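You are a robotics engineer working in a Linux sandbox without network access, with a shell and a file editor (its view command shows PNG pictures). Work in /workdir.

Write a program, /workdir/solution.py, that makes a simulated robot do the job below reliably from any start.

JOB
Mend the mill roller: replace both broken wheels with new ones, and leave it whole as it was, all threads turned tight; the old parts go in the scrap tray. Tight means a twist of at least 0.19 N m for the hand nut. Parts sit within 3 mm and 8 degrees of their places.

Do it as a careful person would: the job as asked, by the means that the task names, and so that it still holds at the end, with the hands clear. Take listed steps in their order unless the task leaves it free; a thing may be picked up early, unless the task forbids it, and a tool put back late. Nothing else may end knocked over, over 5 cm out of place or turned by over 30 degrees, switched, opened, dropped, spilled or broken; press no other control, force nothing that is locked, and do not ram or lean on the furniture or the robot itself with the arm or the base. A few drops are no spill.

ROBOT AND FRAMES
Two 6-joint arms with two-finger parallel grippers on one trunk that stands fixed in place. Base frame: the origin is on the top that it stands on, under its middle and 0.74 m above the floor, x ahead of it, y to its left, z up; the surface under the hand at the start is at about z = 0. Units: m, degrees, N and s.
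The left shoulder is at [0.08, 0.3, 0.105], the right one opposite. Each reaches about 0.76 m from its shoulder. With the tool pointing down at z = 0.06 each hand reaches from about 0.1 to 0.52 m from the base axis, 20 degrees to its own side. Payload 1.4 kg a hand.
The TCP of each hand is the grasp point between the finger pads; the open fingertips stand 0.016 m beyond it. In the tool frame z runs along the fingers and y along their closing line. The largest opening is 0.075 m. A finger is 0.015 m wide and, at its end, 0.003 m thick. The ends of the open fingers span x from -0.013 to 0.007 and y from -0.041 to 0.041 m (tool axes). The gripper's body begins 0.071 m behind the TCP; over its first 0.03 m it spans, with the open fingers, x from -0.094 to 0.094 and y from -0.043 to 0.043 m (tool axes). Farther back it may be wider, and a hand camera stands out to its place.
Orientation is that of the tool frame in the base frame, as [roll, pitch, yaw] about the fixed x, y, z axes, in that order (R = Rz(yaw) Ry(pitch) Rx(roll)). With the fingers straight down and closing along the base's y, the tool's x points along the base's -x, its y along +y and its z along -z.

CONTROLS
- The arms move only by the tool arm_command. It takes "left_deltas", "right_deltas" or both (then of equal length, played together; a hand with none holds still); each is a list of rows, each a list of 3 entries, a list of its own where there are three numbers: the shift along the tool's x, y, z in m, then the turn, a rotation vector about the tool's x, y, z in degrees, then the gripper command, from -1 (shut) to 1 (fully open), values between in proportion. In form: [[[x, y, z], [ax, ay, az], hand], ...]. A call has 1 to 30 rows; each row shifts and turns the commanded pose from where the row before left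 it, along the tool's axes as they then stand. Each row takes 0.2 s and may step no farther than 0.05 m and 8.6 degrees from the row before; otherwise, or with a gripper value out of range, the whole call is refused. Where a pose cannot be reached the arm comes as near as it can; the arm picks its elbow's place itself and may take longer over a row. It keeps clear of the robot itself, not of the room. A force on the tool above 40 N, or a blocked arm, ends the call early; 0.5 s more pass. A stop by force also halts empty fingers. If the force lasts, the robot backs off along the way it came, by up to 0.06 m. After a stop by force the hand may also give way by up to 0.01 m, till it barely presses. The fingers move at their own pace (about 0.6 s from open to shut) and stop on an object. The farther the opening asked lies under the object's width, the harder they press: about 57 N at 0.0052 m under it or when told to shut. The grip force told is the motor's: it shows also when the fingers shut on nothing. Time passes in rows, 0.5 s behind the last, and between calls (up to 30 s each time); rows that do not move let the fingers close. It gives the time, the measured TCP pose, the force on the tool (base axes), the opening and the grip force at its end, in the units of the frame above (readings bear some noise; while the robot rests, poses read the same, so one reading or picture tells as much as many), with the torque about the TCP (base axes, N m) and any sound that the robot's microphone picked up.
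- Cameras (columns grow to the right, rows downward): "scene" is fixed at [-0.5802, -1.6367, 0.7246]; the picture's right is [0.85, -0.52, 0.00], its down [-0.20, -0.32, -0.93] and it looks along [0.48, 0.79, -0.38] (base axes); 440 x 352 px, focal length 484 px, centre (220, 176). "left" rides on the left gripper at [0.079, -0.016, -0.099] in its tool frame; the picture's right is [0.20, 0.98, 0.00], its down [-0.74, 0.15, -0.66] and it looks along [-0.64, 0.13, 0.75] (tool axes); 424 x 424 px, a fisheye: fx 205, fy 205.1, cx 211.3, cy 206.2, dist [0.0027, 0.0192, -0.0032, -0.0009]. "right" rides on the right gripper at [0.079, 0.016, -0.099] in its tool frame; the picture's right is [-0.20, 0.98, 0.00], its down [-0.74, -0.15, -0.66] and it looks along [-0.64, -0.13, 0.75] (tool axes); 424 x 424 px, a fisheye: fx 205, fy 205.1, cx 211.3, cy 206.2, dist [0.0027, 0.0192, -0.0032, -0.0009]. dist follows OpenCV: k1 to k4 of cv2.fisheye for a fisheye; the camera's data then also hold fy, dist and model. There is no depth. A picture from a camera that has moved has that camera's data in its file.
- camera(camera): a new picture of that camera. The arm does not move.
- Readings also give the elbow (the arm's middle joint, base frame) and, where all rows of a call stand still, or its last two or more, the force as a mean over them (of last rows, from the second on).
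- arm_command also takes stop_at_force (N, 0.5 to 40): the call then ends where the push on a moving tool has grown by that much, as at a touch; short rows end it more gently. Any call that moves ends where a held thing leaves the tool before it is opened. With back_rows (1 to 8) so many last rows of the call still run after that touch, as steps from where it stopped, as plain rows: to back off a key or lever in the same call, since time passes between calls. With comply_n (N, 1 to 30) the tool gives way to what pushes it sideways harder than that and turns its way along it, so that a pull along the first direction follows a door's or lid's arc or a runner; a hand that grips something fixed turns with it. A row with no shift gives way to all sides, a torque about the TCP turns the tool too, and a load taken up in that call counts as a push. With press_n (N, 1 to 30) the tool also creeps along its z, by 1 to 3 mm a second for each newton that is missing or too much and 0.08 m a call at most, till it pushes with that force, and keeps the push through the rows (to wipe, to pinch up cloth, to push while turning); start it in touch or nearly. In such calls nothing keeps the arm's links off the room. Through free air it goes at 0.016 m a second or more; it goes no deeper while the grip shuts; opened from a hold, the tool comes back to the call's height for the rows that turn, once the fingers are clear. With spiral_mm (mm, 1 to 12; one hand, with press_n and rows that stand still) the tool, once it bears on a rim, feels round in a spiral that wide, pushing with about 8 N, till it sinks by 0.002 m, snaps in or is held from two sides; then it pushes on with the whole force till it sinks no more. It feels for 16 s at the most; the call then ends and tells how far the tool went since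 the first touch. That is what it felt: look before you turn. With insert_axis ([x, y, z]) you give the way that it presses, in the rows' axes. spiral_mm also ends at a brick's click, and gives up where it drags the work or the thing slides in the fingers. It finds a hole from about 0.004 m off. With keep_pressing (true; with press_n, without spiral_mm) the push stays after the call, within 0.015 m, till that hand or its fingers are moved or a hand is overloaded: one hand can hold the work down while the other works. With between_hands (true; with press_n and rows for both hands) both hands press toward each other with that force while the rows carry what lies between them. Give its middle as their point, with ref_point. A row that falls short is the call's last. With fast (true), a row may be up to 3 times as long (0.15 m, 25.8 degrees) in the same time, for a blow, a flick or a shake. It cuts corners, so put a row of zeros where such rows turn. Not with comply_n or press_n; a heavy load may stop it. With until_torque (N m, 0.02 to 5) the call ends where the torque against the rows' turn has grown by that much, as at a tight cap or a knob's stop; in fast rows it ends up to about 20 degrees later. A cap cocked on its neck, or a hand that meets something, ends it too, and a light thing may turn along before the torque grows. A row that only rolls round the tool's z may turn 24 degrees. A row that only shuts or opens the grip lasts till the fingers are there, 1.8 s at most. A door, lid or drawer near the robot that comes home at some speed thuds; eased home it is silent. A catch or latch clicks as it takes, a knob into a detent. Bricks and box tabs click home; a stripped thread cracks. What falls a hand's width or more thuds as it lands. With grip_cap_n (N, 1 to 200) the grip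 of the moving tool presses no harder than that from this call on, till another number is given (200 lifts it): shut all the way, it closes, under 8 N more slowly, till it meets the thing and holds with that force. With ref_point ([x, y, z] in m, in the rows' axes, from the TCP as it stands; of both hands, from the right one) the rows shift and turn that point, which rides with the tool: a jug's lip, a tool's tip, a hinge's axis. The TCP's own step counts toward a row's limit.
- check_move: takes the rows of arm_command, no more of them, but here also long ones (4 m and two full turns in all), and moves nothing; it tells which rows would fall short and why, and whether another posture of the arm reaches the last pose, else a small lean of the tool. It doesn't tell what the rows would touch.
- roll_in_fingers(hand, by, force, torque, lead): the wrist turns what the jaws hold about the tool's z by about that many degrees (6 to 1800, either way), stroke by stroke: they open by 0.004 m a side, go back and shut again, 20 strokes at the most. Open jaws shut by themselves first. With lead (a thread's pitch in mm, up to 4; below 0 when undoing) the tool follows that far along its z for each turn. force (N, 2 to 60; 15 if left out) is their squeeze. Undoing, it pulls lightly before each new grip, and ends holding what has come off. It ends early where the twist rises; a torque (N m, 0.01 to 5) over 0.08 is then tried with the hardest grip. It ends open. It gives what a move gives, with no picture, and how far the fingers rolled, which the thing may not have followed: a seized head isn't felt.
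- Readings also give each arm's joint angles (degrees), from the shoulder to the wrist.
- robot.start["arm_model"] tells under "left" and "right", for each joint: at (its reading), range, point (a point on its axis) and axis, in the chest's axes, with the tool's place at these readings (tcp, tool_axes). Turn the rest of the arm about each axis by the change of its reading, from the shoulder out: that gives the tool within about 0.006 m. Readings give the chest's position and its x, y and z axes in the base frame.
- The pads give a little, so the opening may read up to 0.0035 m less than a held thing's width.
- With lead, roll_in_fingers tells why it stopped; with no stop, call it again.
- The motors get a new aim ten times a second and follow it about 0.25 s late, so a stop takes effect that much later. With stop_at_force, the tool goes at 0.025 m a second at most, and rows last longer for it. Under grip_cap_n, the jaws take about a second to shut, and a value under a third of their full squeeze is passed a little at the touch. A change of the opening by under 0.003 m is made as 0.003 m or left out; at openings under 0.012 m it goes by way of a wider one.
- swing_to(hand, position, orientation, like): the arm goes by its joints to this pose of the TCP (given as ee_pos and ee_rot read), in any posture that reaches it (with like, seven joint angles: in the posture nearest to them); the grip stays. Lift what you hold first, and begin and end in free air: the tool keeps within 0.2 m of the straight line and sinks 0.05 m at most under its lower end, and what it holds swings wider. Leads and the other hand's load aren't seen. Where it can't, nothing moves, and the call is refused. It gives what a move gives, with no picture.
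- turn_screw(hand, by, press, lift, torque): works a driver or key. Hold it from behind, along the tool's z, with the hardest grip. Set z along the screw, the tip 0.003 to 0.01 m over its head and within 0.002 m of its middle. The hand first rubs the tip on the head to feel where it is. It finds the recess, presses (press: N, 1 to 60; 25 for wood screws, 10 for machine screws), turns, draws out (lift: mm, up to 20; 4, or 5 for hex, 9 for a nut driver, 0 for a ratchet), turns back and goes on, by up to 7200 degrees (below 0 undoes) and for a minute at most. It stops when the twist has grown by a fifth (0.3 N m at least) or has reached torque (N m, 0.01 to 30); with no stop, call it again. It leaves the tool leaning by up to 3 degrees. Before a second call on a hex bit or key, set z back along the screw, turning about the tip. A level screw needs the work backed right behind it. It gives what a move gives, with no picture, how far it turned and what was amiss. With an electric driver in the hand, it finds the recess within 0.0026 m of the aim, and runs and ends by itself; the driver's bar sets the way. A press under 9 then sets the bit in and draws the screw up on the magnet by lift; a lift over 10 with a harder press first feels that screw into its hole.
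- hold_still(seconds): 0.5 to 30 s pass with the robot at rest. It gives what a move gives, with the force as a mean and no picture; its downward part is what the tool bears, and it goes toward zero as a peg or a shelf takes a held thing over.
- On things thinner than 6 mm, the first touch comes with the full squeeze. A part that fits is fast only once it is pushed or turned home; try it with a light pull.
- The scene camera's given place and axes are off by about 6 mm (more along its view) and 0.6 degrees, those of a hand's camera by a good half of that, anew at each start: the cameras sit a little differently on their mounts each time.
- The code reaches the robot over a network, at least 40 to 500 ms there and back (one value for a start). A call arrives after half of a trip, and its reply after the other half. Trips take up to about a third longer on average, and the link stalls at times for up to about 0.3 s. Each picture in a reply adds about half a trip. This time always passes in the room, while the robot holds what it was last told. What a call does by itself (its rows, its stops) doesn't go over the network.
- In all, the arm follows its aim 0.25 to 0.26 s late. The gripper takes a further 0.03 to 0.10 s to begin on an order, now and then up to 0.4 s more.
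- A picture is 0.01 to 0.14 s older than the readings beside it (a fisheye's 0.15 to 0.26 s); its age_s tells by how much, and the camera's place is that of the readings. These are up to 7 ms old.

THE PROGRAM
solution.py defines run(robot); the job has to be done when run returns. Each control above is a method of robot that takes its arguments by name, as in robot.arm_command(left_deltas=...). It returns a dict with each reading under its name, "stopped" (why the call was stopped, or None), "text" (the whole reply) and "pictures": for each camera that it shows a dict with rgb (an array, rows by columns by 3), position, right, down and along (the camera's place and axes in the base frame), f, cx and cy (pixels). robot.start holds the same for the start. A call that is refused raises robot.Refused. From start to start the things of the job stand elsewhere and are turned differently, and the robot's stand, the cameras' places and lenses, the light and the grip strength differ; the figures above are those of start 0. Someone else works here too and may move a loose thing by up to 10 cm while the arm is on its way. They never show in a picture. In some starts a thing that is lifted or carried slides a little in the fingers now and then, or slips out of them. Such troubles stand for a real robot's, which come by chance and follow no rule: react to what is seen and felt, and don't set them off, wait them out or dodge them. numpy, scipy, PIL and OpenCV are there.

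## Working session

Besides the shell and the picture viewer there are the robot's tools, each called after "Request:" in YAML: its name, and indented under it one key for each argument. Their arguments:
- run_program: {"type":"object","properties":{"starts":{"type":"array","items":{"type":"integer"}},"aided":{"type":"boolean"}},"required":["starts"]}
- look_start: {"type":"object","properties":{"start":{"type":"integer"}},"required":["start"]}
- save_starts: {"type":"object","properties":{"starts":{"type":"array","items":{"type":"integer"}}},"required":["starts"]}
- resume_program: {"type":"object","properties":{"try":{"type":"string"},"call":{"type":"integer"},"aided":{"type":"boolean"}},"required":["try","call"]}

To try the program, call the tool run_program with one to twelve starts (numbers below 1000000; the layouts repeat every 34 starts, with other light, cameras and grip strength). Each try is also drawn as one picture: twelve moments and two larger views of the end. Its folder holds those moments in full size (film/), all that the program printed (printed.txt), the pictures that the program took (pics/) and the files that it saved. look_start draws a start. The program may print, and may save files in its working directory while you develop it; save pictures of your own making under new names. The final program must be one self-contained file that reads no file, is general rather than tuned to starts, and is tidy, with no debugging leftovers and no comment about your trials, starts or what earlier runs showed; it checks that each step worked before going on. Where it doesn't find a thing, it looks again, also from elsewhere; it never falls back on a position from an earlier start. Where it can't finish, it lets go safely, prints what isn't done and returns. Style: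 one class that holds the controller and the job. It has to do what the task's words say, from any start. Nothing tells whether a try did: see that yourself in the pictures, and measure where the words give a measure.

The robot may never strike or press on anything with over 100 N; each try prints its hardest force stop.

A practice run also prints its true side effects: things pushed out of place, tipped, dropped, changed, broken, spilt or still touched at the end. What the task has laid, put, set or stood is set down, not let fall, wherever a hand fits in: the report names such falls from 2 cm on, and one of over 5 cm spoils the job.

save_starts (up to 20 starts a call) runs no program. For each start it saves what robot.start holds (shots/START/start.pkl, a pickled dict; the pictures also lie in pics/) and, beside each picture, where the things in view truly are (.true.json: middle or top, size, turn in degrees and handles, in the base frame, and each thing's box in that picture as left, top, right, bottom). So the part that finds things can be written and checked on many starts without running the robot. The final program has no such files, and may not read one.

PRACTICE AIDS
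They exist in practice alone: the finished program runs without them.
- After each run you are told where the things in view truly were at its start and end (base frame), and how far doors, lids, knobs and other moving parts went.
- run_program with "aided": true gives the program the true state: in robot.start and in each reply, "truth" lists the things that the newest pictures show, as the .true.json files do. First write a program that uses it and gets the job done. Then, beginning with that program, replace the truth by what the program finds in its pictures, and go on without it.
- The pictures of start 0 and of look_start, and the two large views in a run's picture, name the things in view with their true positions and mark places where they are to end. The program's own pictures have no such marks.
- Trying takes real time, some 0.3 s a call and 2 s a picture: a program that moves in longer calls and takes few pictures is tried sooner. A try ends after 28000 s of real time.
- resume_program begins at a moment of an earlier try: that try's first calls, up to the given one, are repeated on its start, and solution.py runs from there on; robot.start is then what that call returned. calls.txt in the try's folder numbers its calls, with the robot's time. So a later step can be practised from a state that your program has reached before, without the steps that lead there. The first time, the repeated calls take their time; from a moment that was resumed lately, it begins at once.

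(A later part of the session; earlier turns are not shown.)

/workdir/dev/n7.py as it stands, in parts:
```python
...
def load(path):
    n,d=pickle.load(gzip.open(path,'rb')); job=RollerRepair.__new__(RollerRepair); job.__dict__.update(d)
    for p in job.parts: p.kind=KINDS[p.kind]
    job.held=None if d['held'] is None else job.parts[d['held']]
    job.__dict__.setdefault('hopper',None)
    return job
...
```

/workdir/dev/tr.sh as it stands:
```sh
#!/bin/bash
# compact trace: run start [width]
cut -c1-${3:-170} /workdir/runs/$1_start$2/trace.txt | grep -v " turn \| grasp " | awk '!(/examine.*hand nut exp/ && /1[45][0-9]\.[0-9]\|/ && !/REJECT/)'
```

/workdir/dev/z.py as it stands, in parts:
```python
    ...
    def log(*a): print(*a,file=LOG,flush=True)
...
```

Request:
run_program:
  starts: [494,483,478,490,493,503,508,487,496,500,484,492]

```text
start 494: the program ran to its end; ended at 1137 s after 567 calls; force stops 0; side effects: none; picture: runs/037_start494/film.png
truly, at the start (base frame, m): crusher wheel middle [0.225, -0.2, 0.034], turned -90.0 degrees; crusher wheel middle [0.27, -0.032, 0.009], turned 5.0 degrees; scrap top [0.19, -0.5, 0.004], turned -90.0 degrees; apple mill hopper middle [0.5, 0.24, 0.072], turned -82.0 degrees; leaflet middle [0.422, -0.554, 0.133], turned -75.0 degrees; scrap tray middle [0.19, -0.5, 0.015], turned -90.0 degrees
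truly, at the end (base frame, m): crusher wheel middle [0.225, -0.2, 0.034], turned -90.0 degrees; crusher wheel middle [0.225, -0.2, 0.061], turned -90.0 degrees; crusher wheel middle [0.225, -0.2, 0.088], turned 0.0 degrees; crusher wheel middle [0.225, -0.2, 0.115], turned 0.0 degrees; drive gear middle [0.225, -0.2, 0.141], turned -89.0 degrees; hand nut middle [0.224, -0.202, 0.163], turned -30.0 degrees; scrap tray middle [0.19, -0.5, 0.015], turned -90.0 degrees; apple mill hopper middle [0.5, 0.24, 0.072], turned -82.0 degrees; leaflet middle [0.42, -0.556, 0.133], turned -74.0 degrees
Trying again: the spacer is not where it was
The roller is mended.

start 483: the simulator could not run this start; take another

start 478: the program ran to its end; ended at 1002 s after 567 calls; force stops 0; side effects: none; picture: runs/037_start478/film.png
truly, at the start (base frame, m): crusher wheel middle [0.194, 0.159, 0.034], turned 45.0 degrees; crusher wheel middle [0.194, 0.159, 0.061], turned 45.0 degrees; crusher wheel middle [0.093, 0.054, 0.009], turned -16.0 degrees; crusher wheel middle [0.235, -0.048, 0.009], turned 17.0 degrees; drive gear middle [0.194, 0.159, 0.141], turned 45.0 degrees; hand nut middle [0.196, 0.158, 0.163], turned 45.0 degrees; broken wheel middle [0.194, 0.159, 0.088], turned 45.0 degrees; broken wheel middle [0.194, 0.159, 0.115], turned 45.0 degrees; scrap top [0.431, 0.346, 0.004], turned 45.0 degrees; scrap tray middle [0.431, 0.346, 0.015], turned 45.0 degrees; leaflet middle [0.248, 0.577, 0.133], turned 30.0 degrees
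truly, at the end (base frame, m): crusher wheel middle [0.195, 0.159, 0.034], turned 45.0 degrees; crusher wheel middle [0.195, 0.159, 0.061], turned 45.0 degrees; crusher wheel middle [0.195, 0.159, 0.115], turned 45.0 degrees; crusher wheel middle [0.194, 0.159, 0.088], turned 44.0 degrees; drive gear middle [0.194, 0.159, 0.141], turned 46.0 degrees; hand nut middle [0.196, 0.16, 0.163], turned 107.0 degrees; broken wheel middle [0.417, 0.326, 0.013], turned 110.0 degrees; broken wheel middle [0.465, 0.376, 0.013], turned 115.0 degrees; scrap tray middle [0.431, 0.346, 0.015], turned 45.0 degrees; leaflet middle [0.248, 0.577, 0.133], turned 30.0 degrees
Trying again: the new wheel is not where it was
The roller is mended.

start 490: the program ran to its end; ended at 1029 s after 551 calls; force stops 0; side effects: none; picture: runs/037_start490/film.png
truly, at the start (base frame, m): crusher wheel middle [0.194, 0.159, 0.034], turned 45.0 degrees; crusher wheel middle [0.194, 0.159, 0.061], turned 45.0 degrees; crusher wheel middle [0.185, 0.003, 0.009], turned 86.0 degrees; crusher wheel middle [0.101, 0.057, 0.009], turned 89.0 degrees; drive gear middle [0.194, 0.159, 0.141], turned 45.0 degrees; hand nut middle [0.196, 0.158, 0.163], turned 45.0 degrees; broken wheel middle [0.194, 0.159, 0.088], turned 45.0 degrees; broken wheel middle [0.194, 0.159, 0.115], turned 45.0 degrees; scrap top [0.431, 0.346, 0.004], turned 45.0 degrees; scrap tray middle [0.431, 0.346, 0.015], turned 45.0 degrees; leaflet middle [0.29, 0.573, 0.133], turned 33.0 degrees
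truly, at the end (base frame, m): crusher wheel middle [0.194, 0.159, 0.034], turned 45.0 degrees; crusher wheel middle [0.194, 0.159, 0.061], turned 45.0 degrees; crusher wheel middle [0.195, 0.159, 0.088], turned 135.0 degrees; crusher wheel middle [0.195, 0.159, 0.115], turned 135.0 degrees; drive gear middle [0.195, 0.159, 0.141], turned 45.0 degrees; hand nut middle [0.196, 0.16, 0.163], turned 108.0 degrees; broken wheel middle [0.46, 0.372, 0.013], turned 115.0 degrees; broken wheel middle [0.411, 0.322, 0.013], turned 110.0 degrees; scrap top [0.431, 0.346, 0.004], turned 45.0 degrees; scrap tray middle [0.431, 0.346, 0.015], turned 45.0 degrees
The roller is mended.

start 493: the program ran to its end; ended at 785 s after 430 calls; force stops 1, the hardest at 61 N; side effects: none; picture: runs/037_start493/film.png
truly, at the start (base frame, m): crusher wheel middle [0.194, 0.159, 0.034], turned 45.0 degrees; crusher wheel middle [0.194, 0.159, 0.061], turned 45.0 degrees; crusher wheel middle [0.169, -0.071, 0.009], turned -46.0 degrees; crusher wheel middle [0.277, 0.035, 0.009], turned 134.0 degrees; drive gear middle [0.194, 0.159, 0.141], turned 45.0 degrees; hand nut middle [0.196, 0.158, 0.163], turned 45.0 degrees; broken wheel middle [0.194, 0.159, 0.088], turned 45.0 degrees; broken wheel middle [0.194, 0.159, 0.115], turned 45.0 degrees; scrap top [0.431, 0.346, 0.004], turned 45.0 degrees; scrap tray middle [0.431, 0.346, 0.015], turned 45.0 degrees; leaflet middle [0.247, 0.558, 0.133], turned 29.0 degrees
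truly, at the end (base frame, m): crusher wheel middle [0.195, 0.159, 0.035], turned 45.0 degrees; crusher wheel middle [0.195, 0.159, 0.061], turned 45.0 degrees; crusher wheel middle [0.194, 0.159, 0.088], turned -45.0 degrees; crusher wheel middle [0.195, 0.159, 0.115], turned 135.0 degrees; spacer middle [0.195, 0.159, 0.128], turned 46.0 degrees; drive gear middle [0.246, 0.114, 0.016], turned 71.0 degrees; hand nut middle [0.332, 0.225, 0.014], turned 3.0 degrees; broken wheel middle [0.41, 0.323, 0.013], turned 109.0 degrees; broken wheel middle [0.46, 0.373, 0.013], turned 116.0 degrees; scrap top [0.431, 0.346, 0.004], turned 45.0 degrees; scrap tray middle [0.431, 0.346, 0.015], turned 45.0 degrees; leaflet middle [0.249, 0.573, 0.133], turned 28.0 degrees
Trying again: the gear slipped out of the fingers
Trying again: stopped in row 21 (left hand): the arm was blocked (forearm on something outside); the commanded pose is now the measured one
Trying again: stopped in row 3 (left hand): the arm was blocked (forearm on something outside); the commanded pose is now the measured one
Trying again: stopped in row 5 (left hand): the arm was blocked (forearm on something outside); the commanded pose is now the measured one
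Trying again: stopped in row 3 (left hand): the arm was blocked (forearm on something outside); the commanded pose is now the measured one
Trying again: stopped in row 4 (left hand): the arm was blocked (forearm on something outside); the commanded pose is now the measured one
Trying again: stopped in row 5 (left hand): the arm was blocked (forearm on something outside); the commanded pose is now the measured one
Trying again: stopped in row 3 (left hand): the arm was blocked; the commanded pose is now the measured one
Trying again: stopped in row 6 (left hand): the arm was blocked (forearm on something outside); the commanded pose is now the measured one
Trying again: stopped in row 3 (left hand): the arm was blocked (forearm on something outside); the commanded pose is now the measured one
Trying again: stopped in row 5 (left hand): the arm was blocked (forearm on something outside); the commanded pose is now the measured one
Trying again: stopped in row 3 (left hand): the arm was blocked (forearm on something outside); the commanded pose is now the measured one
Trying again: stopped in row 2 (left hand): the arm was blocked; the commanded pose is now the measured one
Trying again: stopped in row 3 (left hand): the arm was blocked (forearm on something outside); the commanded pose is now the measured one
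Trying again: stopped in row 7 (left hand): the force on the tool passed its limit at 61 N (the readings are from after the stop); the commanded pose is now the measured one
Not done: put on the gear, put on the hand nut.

start 503: the program ran to its end; ended at 948 s after 546 calls; force stops 0; side effects: none; picture: runs/037_start503/film.png
truly, at the start (base frame, m): crusher wheel middle [0.225, -0.15, 0.034], turned -90.0 degrees; spacer middle [0.225, -0.15, 0.048], turned -90.0 degrees; crusher wheel middle [0.225, -0.15, 0.061], turned -90.0 degrees; spacer middle [0.225, -0.15, 0.075], turned -90.0 degrees; crusher wheel middle [0.013, -0.12, 0.009], turned 15.0 degrees; spacer middle [0.225, -0.15, 0.101], turned -90.0 degrees; crusher wheel middle [0.347, 0.052, 0.009], turned -173.0 degrees; spacer middle [0.225, -0.15, 0.128], turned -90.0 degrees; drive gear middle [0.225, -0.15, 0.141], turned -90.0 degrees; hand nut middle [0.223, -0.15, 0.163], turned -90.0 degrees; broken wheel middle [0.225, -0.15, 0.088], turned -90.0 degrees; broken wheel middle [0.225, -0.15, 0.115], turned -90.0 degrees; scrap top [0.19, -0.45, 0.004], turned -90.0 degrees; apple mill hopper middle [0.5, 0.29, 0.072], turned -82.0 degrees; leaflet middle [0.506, -0.4, 0.133], turned -85.0 degrees; scrap tray middle [0.19, -0.45, 0.015], turned -90.0 degrees
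truly, at the end (base frame, m): crusher wheel middle [0.225, -0.15, 0.034], turned -90.0 degrees; spacer middle [0.225, -0.15, 0.048], turned -90.0 degrees; crusher wheel middle [0.225, -0.15, 0.061], turned -90.0 degrees; spacer middle [0.225, -0.15, 0.075], turned -90.0 degrees; crusher wheel middle [0.225, -0.15, 0.115], turned -90.0 degrees; spacer middle [0.225, -0.15, 0.101], turned -90.0 degrees; crusher wheel middle [0.225, -0.15, 0.088], turned 180.0 degrees; spacer middle [0.225, -0.15, 0.128], turned -91.0 degrees; drive gear middle [0.225, -0.15, 0.141], turned -89.0 degrees; hand nut middle [0.223, -0.151, 0.163], turned -74.0 degrees; broken wheel middle [0.191, -0.417, 0.013], turned 156.0 degrees; broken wheel middle [0.192, -0.486, 0.013], turned 158.0 degrees; scrap top [0.19, -0.45, 0.004], turned -90.0 degrees; scrap tray middle [0.19, -0.45, 0.015], turned -90.0 degrees; apple mill hopper middle [0.5, 0.29, 0.072], turned -82.0 degrees; leaflet middle [0.506, -0.4, 0.133], turned -85.0 degrees
The roller is mended.

start 508: the program ran to its end; ended at 1000 s after 564 calls; force stops 0; side effects: none; picture: runs/037_start508/film.png
truly, at the start (base frame, m): crusher wheel middle [0.225, -0.2, 0.034], turned -90.0 degrees; crusher wheel middle [0.225, -0.2, 0.061], turned -90.0 degrees; crusher wheel middle [0.147, 0.189, 0.009], turned -65.0 degrees; drive gear middle [0.225, -0.2, 0.141], turned -90.0 degrees; hand nut middle [0.223, -0.2, 0.163], turned -90.0 degrees; broken wheel middle [0.225, -0.2, 0.088], turned -90.0 degrees; broken wheel middle [0.225, -0.2, 0.115], turned -90.0 degrees; scrap top [0.19, -0.5, 0.004], turned -90.0 degrees; leaflet middle [0.478, -0.354, 0.133], turned -103.0 degrees; apple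 mill hopper middle [0.5, 0.24, 0.072], turned -82.0 degrees; scrap tray middle [0.19, -0.5, 0.015], turned -90.0 degrees
truly, at the end (base frame, m): crusher wheel middle [0.225, -0.2, 0.034], turned -90.0 degrees; crusher wheel middle [0.225, -0.2, 0.061], turned -90.0 degrees; crusher wheel middle [0.225, -0.2, 0.088], turned -180.0 degrees; crusher wheel middle [0.225, -0.2, 0.115], turned -1.0 degrees; drive gear middle [0.225, -0.2, 0.141], turned -89.0 degrees; hand nut middle [0.223, -0.2, 0.163], turned -89.0 degrees; leaflet middle [0.478, -0.354, 0.133], turned -103.0 degrees; scrap tray middle [0.19, -0.5, 0.015], turned -90.0 degrees; apple mill hopper middle [0.5, 0.24, 0.072], turned -82.0 degrees
Trying again: the new wheel is not where it was
The roller is mended.

start 487: the program ran to its end; ended at 1033 s after 584 calls; force stops 0; side effects: none; picture: runs/037_start487/film.png
truly, at the start (base frame, m): crusher wheel middle [0.225, -0.2, 0.034], turned -90.0 degrees; crusher wheel middle [0.225, -0.2, 0.061], turned -90.0 degrees; crusher wheel middle [0.067, 0.118, 0.009], turned -62.0 degrees; crusher wheel middle [0.427, -0.098, 0.009], turned -23.0 degrees; drive gear middle [0.225, -0.2, 0.141], turned -90.0 degrees; hand nut middle [0.223, -0.2, 0.163], turned -90.0 degrees; broken wheel middle [0.225, -0.2, 0.088], turned -90.0 degrees; broken wheel middle [0.225, -0.2, 0.115], turned -90.0 degrees; scrap top [0.19, -0.5, 0.004], turned -90.0 degrees; apple mill hopper middle [0.5, 0.24, 0.072], turned -82.0 degrees; leaflet middle [0.435, -0.526, 0.133], turned -111.0 degrees; scrap tray middle [0.19, -0.5, 0.015], turned -90.0 degrees
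truly, at the end (base frame, m): crusher wheel middle [0.225, -0.2, 0.034], turned -90.0 degrees; crusher wheel middle [0.225, -0.2, 0.061], turned -90.0 degrees; crusher wheel middle [0.225, -0.2, 0.088], turned -180.0 degrees; crusher wheel middle [0.225, -0.2, 0.115], turned 0.0 degrees; drive gear middle [0.225, -0.2, 0.141], turned -89.0 degrees; hand nut middle [0.224, -0.199, 0.163], turned -144.0 degrees; broken wheel middle [0.193, -0.539, 0.013], turned 154.0 degrees; broken wheel middle [0.196, -0.466, 0.013], turned 165.0 degrees; scrap top [0.19, -0.5, 0.004], turned -90.0 degrees; scrap tray middle [0.19, -0.5, 0.015], turned -90.0 degrees; leaflet middle [0.435, -0.526, 0.133], turned -111.0 degrees; apple mill hopper middle [0.5, 0.24, 0.072], turned -82.0 degrees
The roller is mended.

start 496: the program ran to its end; ended at 1109 s after 549 calls; force stops 0; side effects: none; picture: runs/037_start496/film.png
truly, at the start (base frame, m): crusher wheel middle [0.225, -0.2, 0.034], turned -90.0 degrees; spacer middle [0.225, -0.2, 0.048], turned -90.0 degrees; crusher wheel middle [0.225, -0.2, 0.061], turned -90.0 degrees; spacer middle [0.225, -0.2, 0.075], turned -90.0 degrees; crusher wheel middle [0.371, 0.017, 0.009], turned -169.0 degrees; spacer middle [0.225, -0.2, 0.101], turned -90.0 degrees; crusher wheel middle [0.068, -0.098, 0.009], turned 77.0 degrees; spacer middle [0.225, -0.2, 0.128], turned -90.0 degrees; drive gear middle [0.225, -0.2, 0.141], turned -90.0 degrees; hand nut middle [0.223, -0.2, 0.163], turned -89.0 degrees; broken wheel middle [0.225, -0.2, 0.088], turned -90.0 degrees; broken wheel middle [0.225, -0.2, 0.115], turned -90.0 degrees; apple mill hopper middle [0.5, 0.24, 0.072], turned -82.0 degrees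; leaflet middle [0.434, -0.521, 0.133], turned -79.0 degrees; scrap tray middle [0.19, -0.5, 0.015], turned -90.0 degrees
truly, at the end (base frame, m): crusher wheel middle [0.225, -0.2, 0.034], turned -90.0 degrees; spacer middle [0.225, -0.2, 0.048], turned -90.0 degrees; crusher wheel middle [0.225, -0.2, 0.061], turned -90.0 degrees; spacer middle [0.225, -0.2, 0.075], turned -90.0 degrees; crusher wheel middle [0.225, -0.2, 0.088], turned -179.0 degrees; spacer middle [0.225, -0.2, 0.101], turned -90.0 degrees; crusher wheel middle [0.225, -0.2, 0.115], turned 0.0 degrees; spacer middle [0.225, -0.2, 0.128], turned -90.0 degrees; drive gear middle [0.225, -0.2, 0.141], turned -89.0 degrees; hand nut middle [0.223, -0.2, 0.163], turned -78.0 degrees; broken wheel middle [0.192, -0.467, 0.013], turned 157.0 degrees; broken wheel middle [0.193, -0.538, 0.013], turned 163.0 degrees; scrap tray middle [0.19, -0.5, 0.015], turned -90.0 degrees; leaflet middle [0.434, -0.521, 0.133], turned -79.0 degrees
The roller is mended.

start 500: the program ran to its end; ended at 1086 s after 575 calls; force stops 0; side effects: none; picture: runs/037_start500/film.png
truly, at the start (base frame, m): crusher wheel middle [0.225, -0.15, 0.034], turned -90.0 degrees; crusher wheel middle [0.225, -0.15, 0.061], turned -90.0 degrees; spacer middle [0.225, -0.15, 0.075], turned -90.0 degrees; crusher wheel middle [0.075, -0.166, 0.009], turned -52.0 degrees; spacer middle [0.225, -0.15, 0.101], turned -90.0 degrees; crusher wheel middle [0.242, 0.063, 0.009], turned -17.0 degrees; spacer middle [0.225, -0.15, 0.128], turned -90.0 degrees; drive gear middle [0.225, -0.15, 0.141], turned -90.0 degrees; hand nut middle [0.223, -0.15, 0.163], turned -90.0 degrees; broken wheel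 middle [0.225, -0.15, 0.088], turned -90.0 degrees; broken wheel middle [0.225, -0.15, 0.115], turned -90.0 degrees; scrap top [0.19, -0.45, 0.004], turned -90.0 degrees; leaflet middle [0.421, -0.439, 0.133], turned -100.0 degrees; apple mill hopper middle [0.5, 0.29, 0.072], turned -82.0 degrees; scrap tray middle [0.19, -0.45, 0.015], turned -90.0 degrees
truly, at the end (base frame, m): crusher wheel middle [0.225, -0.15, 0.034], turned -90.0 degrees; crusher wheel middle [0.225, -0.15, 0.061], turned -90.0 degrees; crusher wheel middle [0.225, -0.15, 0.088], turned 180.0 degrees; crusher wheel middle [0.225, -0.15, 0.115], turned 0.0 degrees; drive gear middle [0.225, -0.15, 0.141], turned -89.0 degrees; hand nut middle [0.225, -0.152, 0.163], turned -16.0 degrees; broken wheel middle [0.192, -0.488, 0.013], turned 128.0 degrees; broken wheel middle [0.193, -0.417, 0.013], turned 157.0 degrees; scrap tray middle [0.19, -0.45, 0.015], turned -90.0 degrees; leaflet middle [0.421, -0.439, 0.133], turned -100.0 degrees; apple mill hopper middle [0.5, 0.29, 0.072], turned -82.0 degrees
The roller is mended.

start 484: the program ran to its end; ended at 945 s after 555 calls; force stops 0; side effects: none; picture: runs/037_start484/film.png
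truly, at the start (base frame, m): crusher wheel middle [0.225, -0.2, 0.034], turned -90.0 degrees; crusher wheel middle [0.225, -0.2, 0.061], turned -90.0 degrees; crusher wheel middle [0.227, -0.082, 0.009], turned -102.0 degrees; crusher wheel middle [0.368, -0.108, 0.009], turned -62.0 degrees; broken wheel middle [0.225, -0.2, 0.088], turned -90.0 degrees; apple mill hopper middle [0.5, 0.24, 0.072], turned -82.0 degrees; leaflet middle [0.479, -0.425, 0.133], turned -107.0 degrees; scrap tray middle [0.19, -0.5, 0.015], turned -90.0 degrees
truly, at the end (base frame, m): crusher wheel middle [0.225, -0.2, 0.034], turned -90.0 degrees; crusher wheel middle [0.225, -0.2, 0.061], turned -90.0 degrees; crusher wheel middle [0.225, -0.2, 0.115], turned -90.0 degrees; crusher wheel middle [0.225, -0.2, 0.088], turned -90.0 degrees; drive gear middle [0.225, -0.2, 0.141], turned -88.0 degrees; hand nut middle [0.224, -0.201, 0.163], turned -41.0 degrees; leaflet middle [0.479, -0.425, 0.133], turned -107.0 degrees; scrap tray middle [0.19, -0.5, 0.015], turned -90.0 degrees; apple mill hopper middle [0.5, 0.24, 0.072], turned -82.0 degrees
The roller is mended.

start 492: the program ran to its end; ended at 1053 s after 554 calls; force stops 0; side effects: none; picture: runs/037_start492/film.png
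truly, at the start (base frame, m): crusher wheel middle [0.225, -0.2, 0.034], turned -90.0 degrees; spacer middle [0.225, -0.2, 0.048], turned -90.0 degrees; crusher wheel middle [0.225, -0.2, 0.061], turned -90.0 degrees; spacer middle [0.225, -0.2, 0.075], turned -90.0 degrees; crusher wheel middle [0.154, -0.053, 0.009], turned -32.0 degrees; spacer middle [0.225, -0.2, 0.101], turned -90.0 degrees; crusher wheel middle [0.123, -0.166, 0.009], turned 18.0 degrees; spacer middle [0.225, -0.2, 0.128], turned -90.0 degrees; drive gear middle [0.225, -0.2, 0.141], turned -90.0 degrees; hand nut middle [0.223, -0.2, 0.163], turned -90.0 degrees; broken wheel middle [0.225, -0.2, 0.088], turned -90.0 degrees; broken wheel middle [0.225, -0.2, 0.115], turned -90.0 degrees; scrap top [0.19, -0.5, 0.004], turned -90.0 degrees; leaflet middle [0.429, -0.423, 0.133], turned -102.0 degrees; apple mill hopper middle [0.5, 0.24, 0.072], turned -82.0 degrees; scrap tray middle [0.19, -0.5, 0.015], turned -90.0 degrees
truly, at the end (base frame, m): crusher wheel middle [0.225, -0.2, 0.034], turned -90.0 degrees; spacer middle [0.225, -0.2, 0.048], turned -90.0 degrees; crusher wheel middle [0.225, -0.2, 0.061], turned -90.0 degrees; spacer middle [0.225, -0.2, 0.075], turned -90.0 degrees; crusher wheel middle [0.225, -0.2, 0.088], turned -88.0 degrees; spacer middle [0.225, -0.2, 0.101], turned -91.0 degrees; crusher wheel middle [0.225, -0.2, 0.115], turned 0.0 degrees; spacer middle [0.225, -0.2, 0.128], turned -91.0 degrees; drive gear middle [0.225, -0.2, 0.141], turned -89.0 degrees; hand nut middle [0.224, -0.201, 0.163], turned -39.0 degrees; leaflet middle [0.429, -0.423, 0.133], turned -102.0 degrees; scrap tray middle [0.19, -0.5, 0.015], turned -90.0 degrees; apple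 mill hopper middle [0.5, 0.24, 0.072], turned -82.0 degrees
Trying again: the new wheel is not where it was
The roller is mended.
```

```bash
cd /workdir && dev/tr.sh 037 493 220 | tail -70; ls runs/037_start493 runs/037_start493/film
```

```text
 303  556s press (6,) {'rows': 10} (193.2 161.1 134.1|-44.8 t0.2) [ 1.5 -0.4  2.2]
 305  560s press (6,) {} (193.1 161.1 80.0|-45.1 t0.3) [-0.8  0.8  7.6]
 307  563s == mount spacer 4
 310  569s examine#23 spacer exp (322.5 115.8 0.0|24.9 t0.0) got (322.5 115.1 -1.6|26.5 t0.5) share 0.97 good 74 
 312  571s examine#24 spacer exp (322.5 115.1 -1.6|26.5 t0.0) got (323.1 116.2 -1.1|23.1 t0.6) share 0.97 good 74 
 316  577s take gap 28.5 at (323.1 116.2 -1.1|23.1 t0.0) hold [ 1.6  -0.   20.49]
 319  583s examine#25 spacer HELD (191.8 163.0 171.4|44.3 t0.1) got (192.2 162.3 171.6|44.9 t0.3) share 0.93 good 57 
 322  588s press (6,) {'rows': 10} (193.4 160.4 140.9|45.0 t0.3) [ 0.5 -1.2  1. ]
 324  592s press (6,) {} (193.4 161.3 94.9|45.3 t0.6) [-0.9 -0.9  7.7]
 326  595s == mount new wheel 7
 329  600s examine#26 new wheel exp (268.8 39.2 0.0|0.0 t0.0) got (273.6 35.9 -2.8|43.5 t0.1) share 0.98 good 99 
 331  603s examine#27 new wheel exp (273.6 35.9 -2.8|43.5 t0.0) got (272.8 36.0 -1.6|43.6 t0.3) share 1.00 good 95 
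 337  611s press (2,) {'rows': 5}  [1.4 0.6 3.5]
 338  613s take gap 30.4 at (272.8 36.0 -0.1|43.6 t0.0) hold [ 3.17 -0.   24.9 ]
 341  619s examine#28 new wheel HELD (193.3 161.6 171.2|44.4 t0.4) got (193.9 161.4 169.4|44.5 t0.8) share 0.82 good 89 
 346  627s press (6,) {'rows': 10} (194.0 160.2 134.5|45.1 t0.4) [-0.8 -0.4  0.6]
 348  631s press (6,) {} (193.4 161.0 106.6|45.1 t0.4) [-0.1 -0.6  6.4]
 350  633s == mount spacer 2
 353  639s examine#29 spacer exp (280.2 299.7 0.0|105.1 t0.0) got (282.1 299.0 -1.8|106.6 t0.5) share 0.99 good 75 
 355  642s examine#30 spacer exp (282.1 299.0 -1.8|106.6 t0.0) got (281.6 298.7 -1.1|104.3 t0.9) share 0.93 good 71 
 360  648s take gap 28.6 at (281.6 298.7 -1.1|104.3 t0.0) hold [ 0.57  0.   21.15]
 363  654s examine#31 spacer HELD (192.5 162.8 171.8|44.5 t0.1) got (193.8 161.7 171.6|46.1 t1.0) share 0.90 good 56 
 366  660s press (6,) {'rows': 10} (193.7 160.7 140.2|45.1 t0.2) [ 0.9 -1.   1.1]
 368  664s press (6,) {} (194.1 160.8 121.0|45.2 t0.3) [-0.7 -1.   9.4]
 370  666s == mount gear 1
 373  672s examine#32 gear exp (131.8 29.8 0.0|14.8 t0.0) got (131.6 29.7 -0.0|13.6 t1.2) share 0.90 good 85 
 375  674s examine#33 gear exp (131.6 29.7 -0.0|13.6 t0.0) got (131.6 30.0 -0.1|13.7 t0.7) share 0.87 good 82 
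 380  681s take gap 54.9 at (131.6 30.0 -0.1|13.7 t0.0) hold [ 1.83 -0.   19.36]
 382  687s SLIP gear (214.2 142.0 218.2|50.0 t7.1)
 382  687s TROUBLE the gear slipped out of the fingers
 382  687s == mount gear 1
 385  690s examine#34 gear exp (193.8 161.3 133.0|44.9 t0.0) got (191.6 160.4 132.3|52.6 t2.9) share 0.45 good 42 REJECT
 385  690s on shaft gear None
 399  712s survey tray (433.0 346.6 0.0|45.0 t0.0)
 399  712s find gear (-39.8 568.6 0.0|0.0 t0.0)
 401  720s STOP stopped in row 21 (left hand): the arm was blocked (forearm on something outside); the commanded pose is now t (-6.5 481.9 219.6|-100.2 t151.0)
 401  720s TROUBLE stopped in row 21 (left hand): the arm was blocked (forearm on something outside); the commanded pose is now the measured one
 401  720s == mount gear 1
 403  723s STOP stopped in row 3 (left hand): the arm was blocked (forearm on something outside); the commanded pose is now th (-6.9 481.0 216.1|-97.4 t151.9)
 403  723s TROUBLE stopped in row 3 (left hand): the arm was blocked (forearm on something outside); the commanded pose is now the measured one
 403  723s == mount gear 1
 405  727s STOP stopped in row 5 (left hand): the arm was blocked (forearm on something outside); the commanded pose is now th (-7.3 488.0 214.6|-105.8 t149.0)
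 405  727s TROUBLE stopped in row 5 (left hand): the arm was blocked (forearm on something outside); the commanded pose is now the measured one
 405  727s == mount gear 1
 407  730s STOP stopped in row 3 (left hand): the arm was blocked (forearm on something outside); the commanded pose is now th (-2.1 482.9 212.9|-101.1 t149.7)
 407  730s TROUBLE stopped in row 3 (left hand): the arm was blocked (forearm on something outside); the commanded pose is now the measured one
 407  730s == mount gear 1
 409  734s STOP stopped in row 4 (left hand): the arm was blocked (forearm on something outside); the commanded pose is now th (-1.5 485.3 213.0|-108.6 t148.0)
 409  734s TROUBLE stopped in row 4 (left hand): the arm was blocked (forearm on something outside); the commanded pose is now the measured one
 409  734s == mount gear 1
 411  738s STOP stopped in row 5 (left hand): the arm was blocked (forearm on something outside); the commanded pose is now th (-7.0 494.5 196.5|-103.9 t148.0)
 411  738s TROUBLE stopped in row 5 (left hand): the arm was blocked (forearm on something outside); the commanded pose is now the measured one
 411  738s == mount gear 1
 413  742s STOP stopped in row 3 (left hand): the arm was blocked; the commanded pose is now the measured one (-6.2 494.0 190.6|-103.4 t148.0)
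 413  742s TROUBLE stopped in row 3 (left hand): the arm was blocked; the commanded pose is now the measured one
 413  742s == mount gear 1
 415  746s STOP stopped in row 6 (left hand): the arm was blocked (forearm on something outside); the commanded pose is now th (4.3 476.4 212.4|-102.7 t151.3)
 415  746s TROUBLE stopped in row 6 (left hand): the arm was blocked (forearm on something outside); the commanded pose is now the measured one
 415  746s == mount gear 1
 417  750s STOP stopped in row 3 (left hand): the arm was blocked (forearm on something outside); the commanded pose is now th (5.8 470.9 214.7|-98.2 t154.0)
 417  750s TROUBLE stopped in row 3 (left hand): the arm was blocked (forearm on something outside); the commanded pose is now the measured one
 417  750s == mount gear 1
 419  754s STOP stopped in row 5 (left hand): the arm was blocked (forearm on something outside); the commanded pose is now th (3.4 471.4 210.0|-104.3 t154.4)
 419  754s TROUBLE stopped in row 5 (left hand): the arm was blocked (forearm on something outside); the commanded pose is now the measured one
 419  754s == mount gear 1
 421  758s STOP stopped in row 3 (left hand): the arm was blocked (forearm on something outside); the commanded pose is now th (5.9 467.8 209.8|-100.8 t155.6)
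 421  758s TROUBLE stopped in row 3 (left hand): the arm was blocked (forearm on something outside); the commanded pose is now the measured one
 423  761s STOP stopped in row 2 (left hand): the arm was blocked; the commanded pose is now the measured one (7.3 466.8 208.1|-100.0 t156.0)
 425  765s STOP stopped in row 3 (left hand): the arm was blocked (forearm on something outside); the commanded pose is now th (7.7 465.7 208.1|-97.9 t157.1)
 427  770s STOP stopped in row 7 (left hand): the force on the tool passed its limit at 61 N (the readings are from after the  (18.1 467.8 179.5|-87.0 t158.4)
runs/037_start493:
calls.txt
ck_end.pkz
ck_mount1_370.pkz
ck_mount1_382.pkz
ck_mount1_401.pkz
ck_mount1_403.pkz
ck_mount1_405.pkz
ck_mount1_407.pkz
ck_mount1_409.pkz
ck_mount1_411.pkz
ck_mount1_413.pkz
ck_mount1_415.pkz
ck_mount1_417.pkz
ck_mount1_419.pkz
ck_mount2_350.pkz
ck_mount4_307.pkz
ck_mount6_282.pkz
ck_mount7_326.pkz
ck_remove0_44.pkz
ck_remove1_202.pkz
ck_remove2_216.pkz
ck_remove3_230.pkz
ck_remove4_247.pkz
ck_remove5_265.pkz
ex.pkl
film
film.png
log.pkl
pics
printed.txt
solution.py
trace.txt

runs/037_start493/film:
00_0s.png
01_36s.png
02_63s.png
03_102s.png
04_129s.png
05_185s.png
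06_236s.png
07_331s.png
08_414s.png
09_572s.png
10_674s.png
11_785s.png
```

View /workdir/runs/037_start493/film.png

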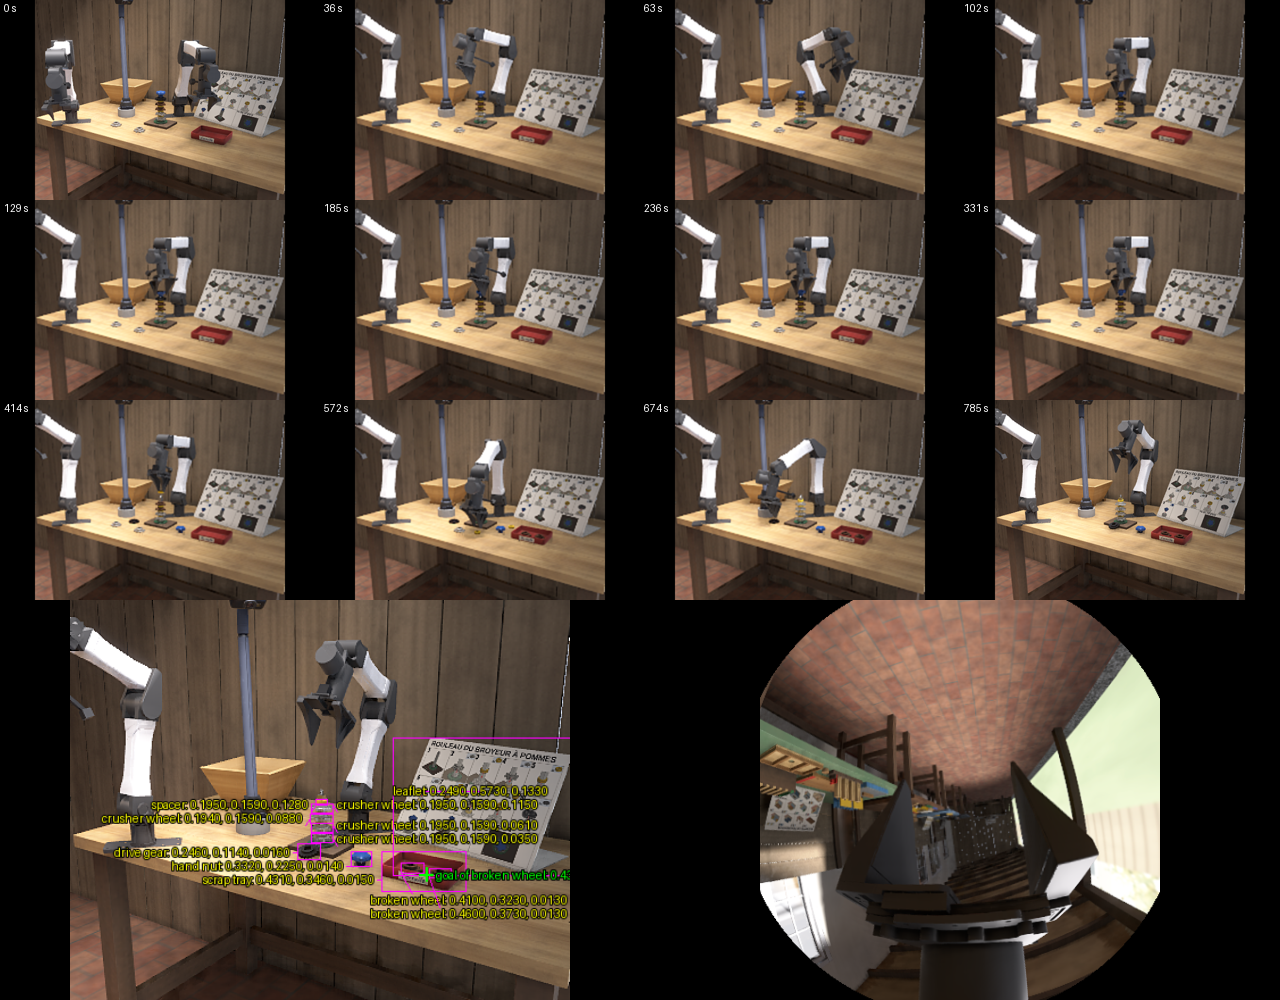

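```bash
cd /workdir && ls runs/037_start493/pics | tail -24 && python3 -c "
import pickle
L=pickle.load(open('runs/037_start493/log.pkl','rb'))
for i,d in enumerate(L):
    if i>=380 and 'left_ee_pos' in d: print(i, d['left_ee_pos'], d['left_ee_rot'], d['left_joint angles'], d['left_elbow'], d['left_force'], (d['stopped'] or '')[:70])
"; cat dev/harness.py | head -40
```

```text
403_left.json
403_left.png
411_left.json
411_left.png
421_left.json
421_left.png
424_left.json
424_left.png
434_left.json
434_left.png
436_left.json
436_left.png
438_left.json
438_left.png
440_left.json
440_left.png
442_left.json
442_left.png
444_left.json
444_left.png
446_left.json
446_left.png
449_left.json
449_left.png
380 [0.132, 0.0305, 0.0231] [-178.3, 15.8, 101.6] [74.0, 1.3, 0.0, 126.4, 36.6, 87.1, -4.3] [0.0668, 0.2751, 0.3691] [0.9, -1.4, 0.3] 
381 [0.133, 0.0347, 0.0842] [-178.2, 15.5, 101.7] [73.5, -3.3, 0.0, 116.4, 51.5, 87.0, -4.6] [0.061, 0.2949, 0.3691] [0.0, -1.3, -2.9] 
382 [0.2133, 0.1485, 0.2368] [-178.2, 22.1, 138.2] [43.4, -16.9, 0.0, 92.7, 82.1, 88.7, 1.4] [0.019, 0.3389, 0.358] [0.4, 1.3, 0.3] stopped in row 12 (left hand): the held thing left the tool; the comma
383 [0.2131, 0.1483, 0.2367] [-178.2, 22.1, 138.1] [43.5, -16.9, 0.0, 92.7, 82.1, 88.7, 1.4] [0.019, 0.3389, 0.358] [0.8, -0.2, 0.0] 
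384 [0.1955, 0.1652, 0.2109] [-178.6, 16.9, 137.7] [43.6, -19.5, 0.0, 100.0, 82.6, 89.0, 1.3] [0.0111, 0.347, 0.354] [1.0, -0.3, 1.5] 
386 [0.1756, 0.1868, 0.2349] [-178.0, 26.8, 138.4] [42.5, -31.5, 0.0, 101.8, 82.8, 88.4, 0.9] [-0.027, 0.3799, 0.3301] [2.6, 0.6, 0.1] 
388 [0.0134, 0.1517, 0.2365] [-176.9, 28.1, 75.7] [104.0, -33.6, 0.0, 102.5, 83.0, 86.7, -0.2] [0.0901, 0.422, 0.325] [0.8, -1.2, 1.2] 
390 [0.104, 0.1457, 0.2386] [-177.2, 27.7, 109.2] [71.2, -32.1, 0.0, 101.4, 83.1, 87.4, 0.4] [0.0209, 0.414, 0.329] [0.3, -0.1, -3.1] 
392 [0.186, 0.2021, 0.2329] [-178.1, 26.6, 145.0] [36.1, -32.0, 0.0, 102.5, 82.8, 88.5, 1.0] [-0.0369, 0.371, 0.3289] [0.1, -0.7, 1.7] 
394 [0.223, 0.2846, 0.2336] [-179.3, 26.5, 178.3] [5.6, -30.9, 0.0, 101.8, 82.7, 91.0, 3.5] [-0.0549, 0.3111, 0.331] [0.9, -0.2, 0.2] 
396 [0.2002, 0.3778, 0.2333] [-179.9, 26.8, -146.0] [-27.8, -31.8, 0.0, 102.3, 82.8, 92.7, 5.5] [-0.0459, 0.2441, 0.329] [0.4, -0.5, -1.0] 
398 [0.132, 0.4426, 0.2388] [179.2, 27.7, -111.8] [-60.6, -32.0, 0.0, 101.2, 83.4, 94.3, 6.7] [0.0009, 0.1961, 0.3291] [0.7, -0.6, -1.5] 
400 [0.132, 0.4426, 0.2388] [179.2, 27.7, -111.8] [-60.6, -32.0, 0.0, 101.2, 83.4, 94.3, 6.7] [0.0009, 0.1961, 0.3291] [1.1, -0.9, -2.1] 
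401 [0.0045, 0.4771, 0.2254] [-171.1, 27.5, -97.4] [-120.9, -22.1, 0.0, 99.3, 86.1, 66.1, -37.0] [0.101, 0.2321, 0.3499] [2.0, -2.6, 0.4] stopped in row 21 (left hand): the arm was blocked (forearm on somethi
402 [0.0045, 0.4771, 0.2254] [-171.1, 27.5, -97.5] [-120.9, -22.1, 0.0, 99.3, 86.1, 66.1, -37.0] [0.101, 0.2321, 0.3499] [2.0, -2.5, 1.9] 
403 [0.0038, 0.4764, 0.2219] [-171.0, 26.6, -94.6] [-120.4, -22.5, 0.0, 100.4, 85.1, 67.6, -33.8] [0.1008, 0.23, 0.3488] [3.0, -1.9, -0.1] stopped in row 3 (left hand): the arm was blocked (forearm on somethin
404 [0.0038, 0.4764, 0.2219] [-171.0, 26.6, -94.7] [-120.4, -22.6, 0.0, 100.4, 85.1, 67.5, -33.8] [0.1008, 0.23, 0.3488] [1.2, -2.8, -0.2] 
405 [0.0036, 0.4833, 0.2206] [-172.5, 30.0, -103.0] [-121.1, -22.5, 0.0, 101.1, 84.2, 64.0, -42.1] [0.1021, 0.2308, 0.3491] [5.5, -1.3, 2.5] stopped in row 5 (left hand): the arm was blocked (forearm on somethin
406 [0.0039, 0.483, 0.2208] [-172.5, 30.0, -102.9] [-121.1, -22.6, 0.0, 101.1, 84.2, 64.0, -42.0] [0.1019, 0.23, 0.349] [4.7, -0.5, 3.4] 
407 [0.0088, 0.4783, 0.2187] [-169.5, 28.3, -98.3] [-121.0, -22.5, 0.0, 101.5, 85.2, 64.1, -38.3] [0.1022, 0.2309, 0.3491] [3.2, -3.7, -1.5] stopped in row 3 (left hand): the arm was blocked (forearm on somethin
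408 [0.0091, 0.4777, 0.2191] [-169.7, 28.5, -98.7] [-121.0, -22.7, 0.0, 101.5, 85.3, 64.1, -38.6] [0.1021, 0.2301, 0.349] [2.7, -2.9, -1.1] 
409 [0.0096, 0.4804, 0.2188] [-171.1, 30.5, -105.8] [-121.3, -22.3, 0.0, 101.5, 85.9, 61.8, -45.8] [0.1019, 0.2311, 0.349] [3.6, 0.2, 2.5] stopped in row 4 (left hand): the arm was blocked (forearm on somethin
410 [0.0098, 0.4801, 0.2192] [-171.3, 30.6, -105.9] [-121.3, -22.5, 0.0, 101.5, 85.9, 61.8, -45.8] [0.1019, 0.2311, 0.349] [3.8, -1.4, 2.2] 
411 [0.0028, 0.4907, 0.203] [-173.6, 31.5, -101.2] [-120.2, -25.0, 0.0, 107.4, 77.2, 64.6, -38.6] [0.1059, 0.221, 0.3439] [1.7, -2.1, -0.3] stopped in row 5 (left hand): the arm was blocked (forearm on somethin
412 [0.0028, 0.4907, 0.203] [-173.6, 31.6, -101.3] [-120.2, -25.0, 0.0, 107.4, 77.2, 64.6, -38.6] [0.1059, 0.221, 0.3439] [1.7, -1.8, 0.4] 
413 [0.0033, 0.4904, 0.1972] [-173.5, 31.5, -100.7] [-120.0, -25.6, 0.0, 109.1, 75.8, 64.9, -37.9] [0.107, 0.2189, 0.343] [1.2, -2.4, -0.1] stopped in row 3 (left hand): the arm was blocked; the commanded pose 
414 [0.0032, 0.4905, 0.1972] [-173.5, 31.5, -100.7] [-120.0, -25.6, 0.0, 109.1, 75.8, 64.9, -37.9] [0.107, 0.2189, 0.343] [1.9, -3.5, 1.0] 
415 [0.0152, 0.4713, 0.2178] [-168.5, 25.9, -99.9] [-119.6, -21.8, 0.0, 100.9, 88.0, 64.8, -39.2] [0.098, 0.2321, 0.35] [-1.4, -0.5, 0.8] stopped in row 6 (left hand): the arm was blocked (forearm on somethin
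416 [0.0147, 0.4718, 0.2185] [-169.0, 26.4, -100.1] [-119.6, -22.1, 0.0, 100.9, 87.6, 64.8, -39.3] [0.0988, 0.231, 0.35] [1.4, -3.2, 0.7] 
417 [0.0166, 0.4657, 0.2199] [-167.8, 22.4, -95.3] [-118.5, -21.1, 0.0, 99.5, 89.6, 67.4, -33.9] [0.096, 0.234, 0.351] [4.0, -2.8, -1.4] stopped in row 3 (left hand): the arm was blocked (forearm on somethin
418 [0.0175, 0.4656, 0.2202] [-167.9, 22.5, -95.5] [-118.2, -21.2, 0.0, 99.5, 89.6, 67.5, -33.8] [0.096, 0.234, 0.351] [1.6, -2.8, -1.8] 
419 [0.0139, 0.466, 0.2153] [-169.4, 22.7, -101.4] [-118.2, -20.8, 0.0, 100.3, 89.6, 67.5, -39.6] [0.0949, 0.2349, 0.352] [2.6, -2.2, 1.5] stopped in row 5 (left hand): the arm was blocked (forearm on somethin
420 [0.014, 0.4659, 0.2153] [-169.4, 22.7, -101.4] [-118.2, -20.8, 0.0, 100.3, 89.6, 67.5, -39.6] [0.0949, 0.2349, 0.352] [1.0, -2.6, 2.3] 
421 [0.0163, 0.4625, 0.2149] [-169.1, 21.2, -97.9] [-117.5, -21.3, 0.0, 100.5, 89.7, 68.9, -35.3] [0.095, 0.233, 0.3509] [0.5, -2.7, 0.6] stopped in row 3 (left hand): the arm was blocked (forearm on somethin
422 [0.0163, 0.4625, 0.2149] [-169.1, 21.2, -97.9] [-117.5, -21.3, 0.0, 100.5, 89.6, 68.9, -35.4] [0.095, 0.233, 0.3509] [-0.2, -1.6, 0.5] 
423 [0.0176, 0.4615, 0.2132] [-168.8, 20.5, -97.1] [-117.1, -21.3, 0.0, 100.9, 89.6, 69.3, -34.3] [0.095, 0.2319, 0.3511] [-1.4, -0.3, 1.9] stopped in row 2 (left hand): the arm was blocked; the commanded pose 
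424 [0.0176, 0.4616, 0.2132] [-168.8, 20.5, -97.1] [-117.1, -21.3, 0.0, 100.9, 89.6, 69.3, -34.3] [0.095, 0.2319, 0.3511] [-1.4, -1.2, 1.4] 
425 [0.0178, 0.4605, 0.2132] [-168.8, 19.3, -95.0] [-116.4, -21.2, 0.0, 100.8, 89.6, 70.5, -31.4] [0.0942, 0.2331, 0.3509] [-0.3, -0.6, 1.6] stopped in row 3 (left hand): the arm was blocked (forearm on somethin
426 [0.0179, 0.4606, 0.2132] [-168.8, 19.3, -95.0] [-116.4, -21.2, 0.0, 100.8, 89.6, 70.5, -31.5] [0.0942, 0.2331, 0.3509] [0.7, -1.4, 0.7] 
427 [0.0258, 0.4644, 0.1846] [-171.7, 20.0, -84.0] [-111.0, -27.4, 0.0, 111.4, 78.8, 76.8, -14.5] [0.096, 0.205, 0.339] [0.5, -3.9, 4.5] stopped in row 7 (left hand): the force on the tool passed its limit a
428 [0.0257, 0.4646, 0.1859] [-171.7, 20.2, -84.0] [-111.1, -27.4, 0.0, 111.1, 78.9, 76.8, -14.5] [0.097, 0.2053, 0.3391] [-0.4, -4.2, 3.7] 
429 [0.1836, 0.4263, 0.2511] [180.0, 27.8, -128.8] [-44.0, -27.6, 0.0, 96.2, 83.8, 93.3, 6.3] [-0.014, 0.229, 0.3389] [-0.4, 0.5, -2.9] 
430 [0.1897, 0.174, 0.2826] [-175.5, 35.0, 140.4] [40.3, -29.2, 0.0, 90.9, 83.2, 85.8, 0.5] [-0.023, 0.3699, 0.3359] [0.3, 1.8, -0.8] 


# ---- dev harness
import pickle, os, time
np.set_printoptions(precision=2, suppress=True, linewidth=170)


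class Logged:
    def __init__(s, robot, n=0):
        s.r, s.start, s.Refused, s.n, s.log = robot, robot.start, robot.Refused, n, [dict(robot.start)]

    def __getattr__(s, name):
        def f(**k):
            r = getattr(s.r, name)(**k)
            s.n += 1
            d = dict(r); d['call'] = (name, k); d['n'] = s.n
            s.log.append(d)
            return r
        return f


def things(d):
    T = d['truth']
    return T['things'] if isinstance(T, dict) else T


def checkpoint(job, name):
    d = {k: v for k, v in job.__dict__.items() if k != 'robot'}
    pickle.dump((job.robot.n, d), open(f'ck_{name}.pkl', 'wb'))
    print('ck', name, job.robot.n)


def restore(robot, path):
    n, d = pickle.load(open(path, 'rb'))
    job = RollerRepair.__new__(RollerRepair)
    job.__dict__.update(d)
    job.robot = Logged(robot, n)
    job.robot.log[0] = dict(job.readings)
    return job
```

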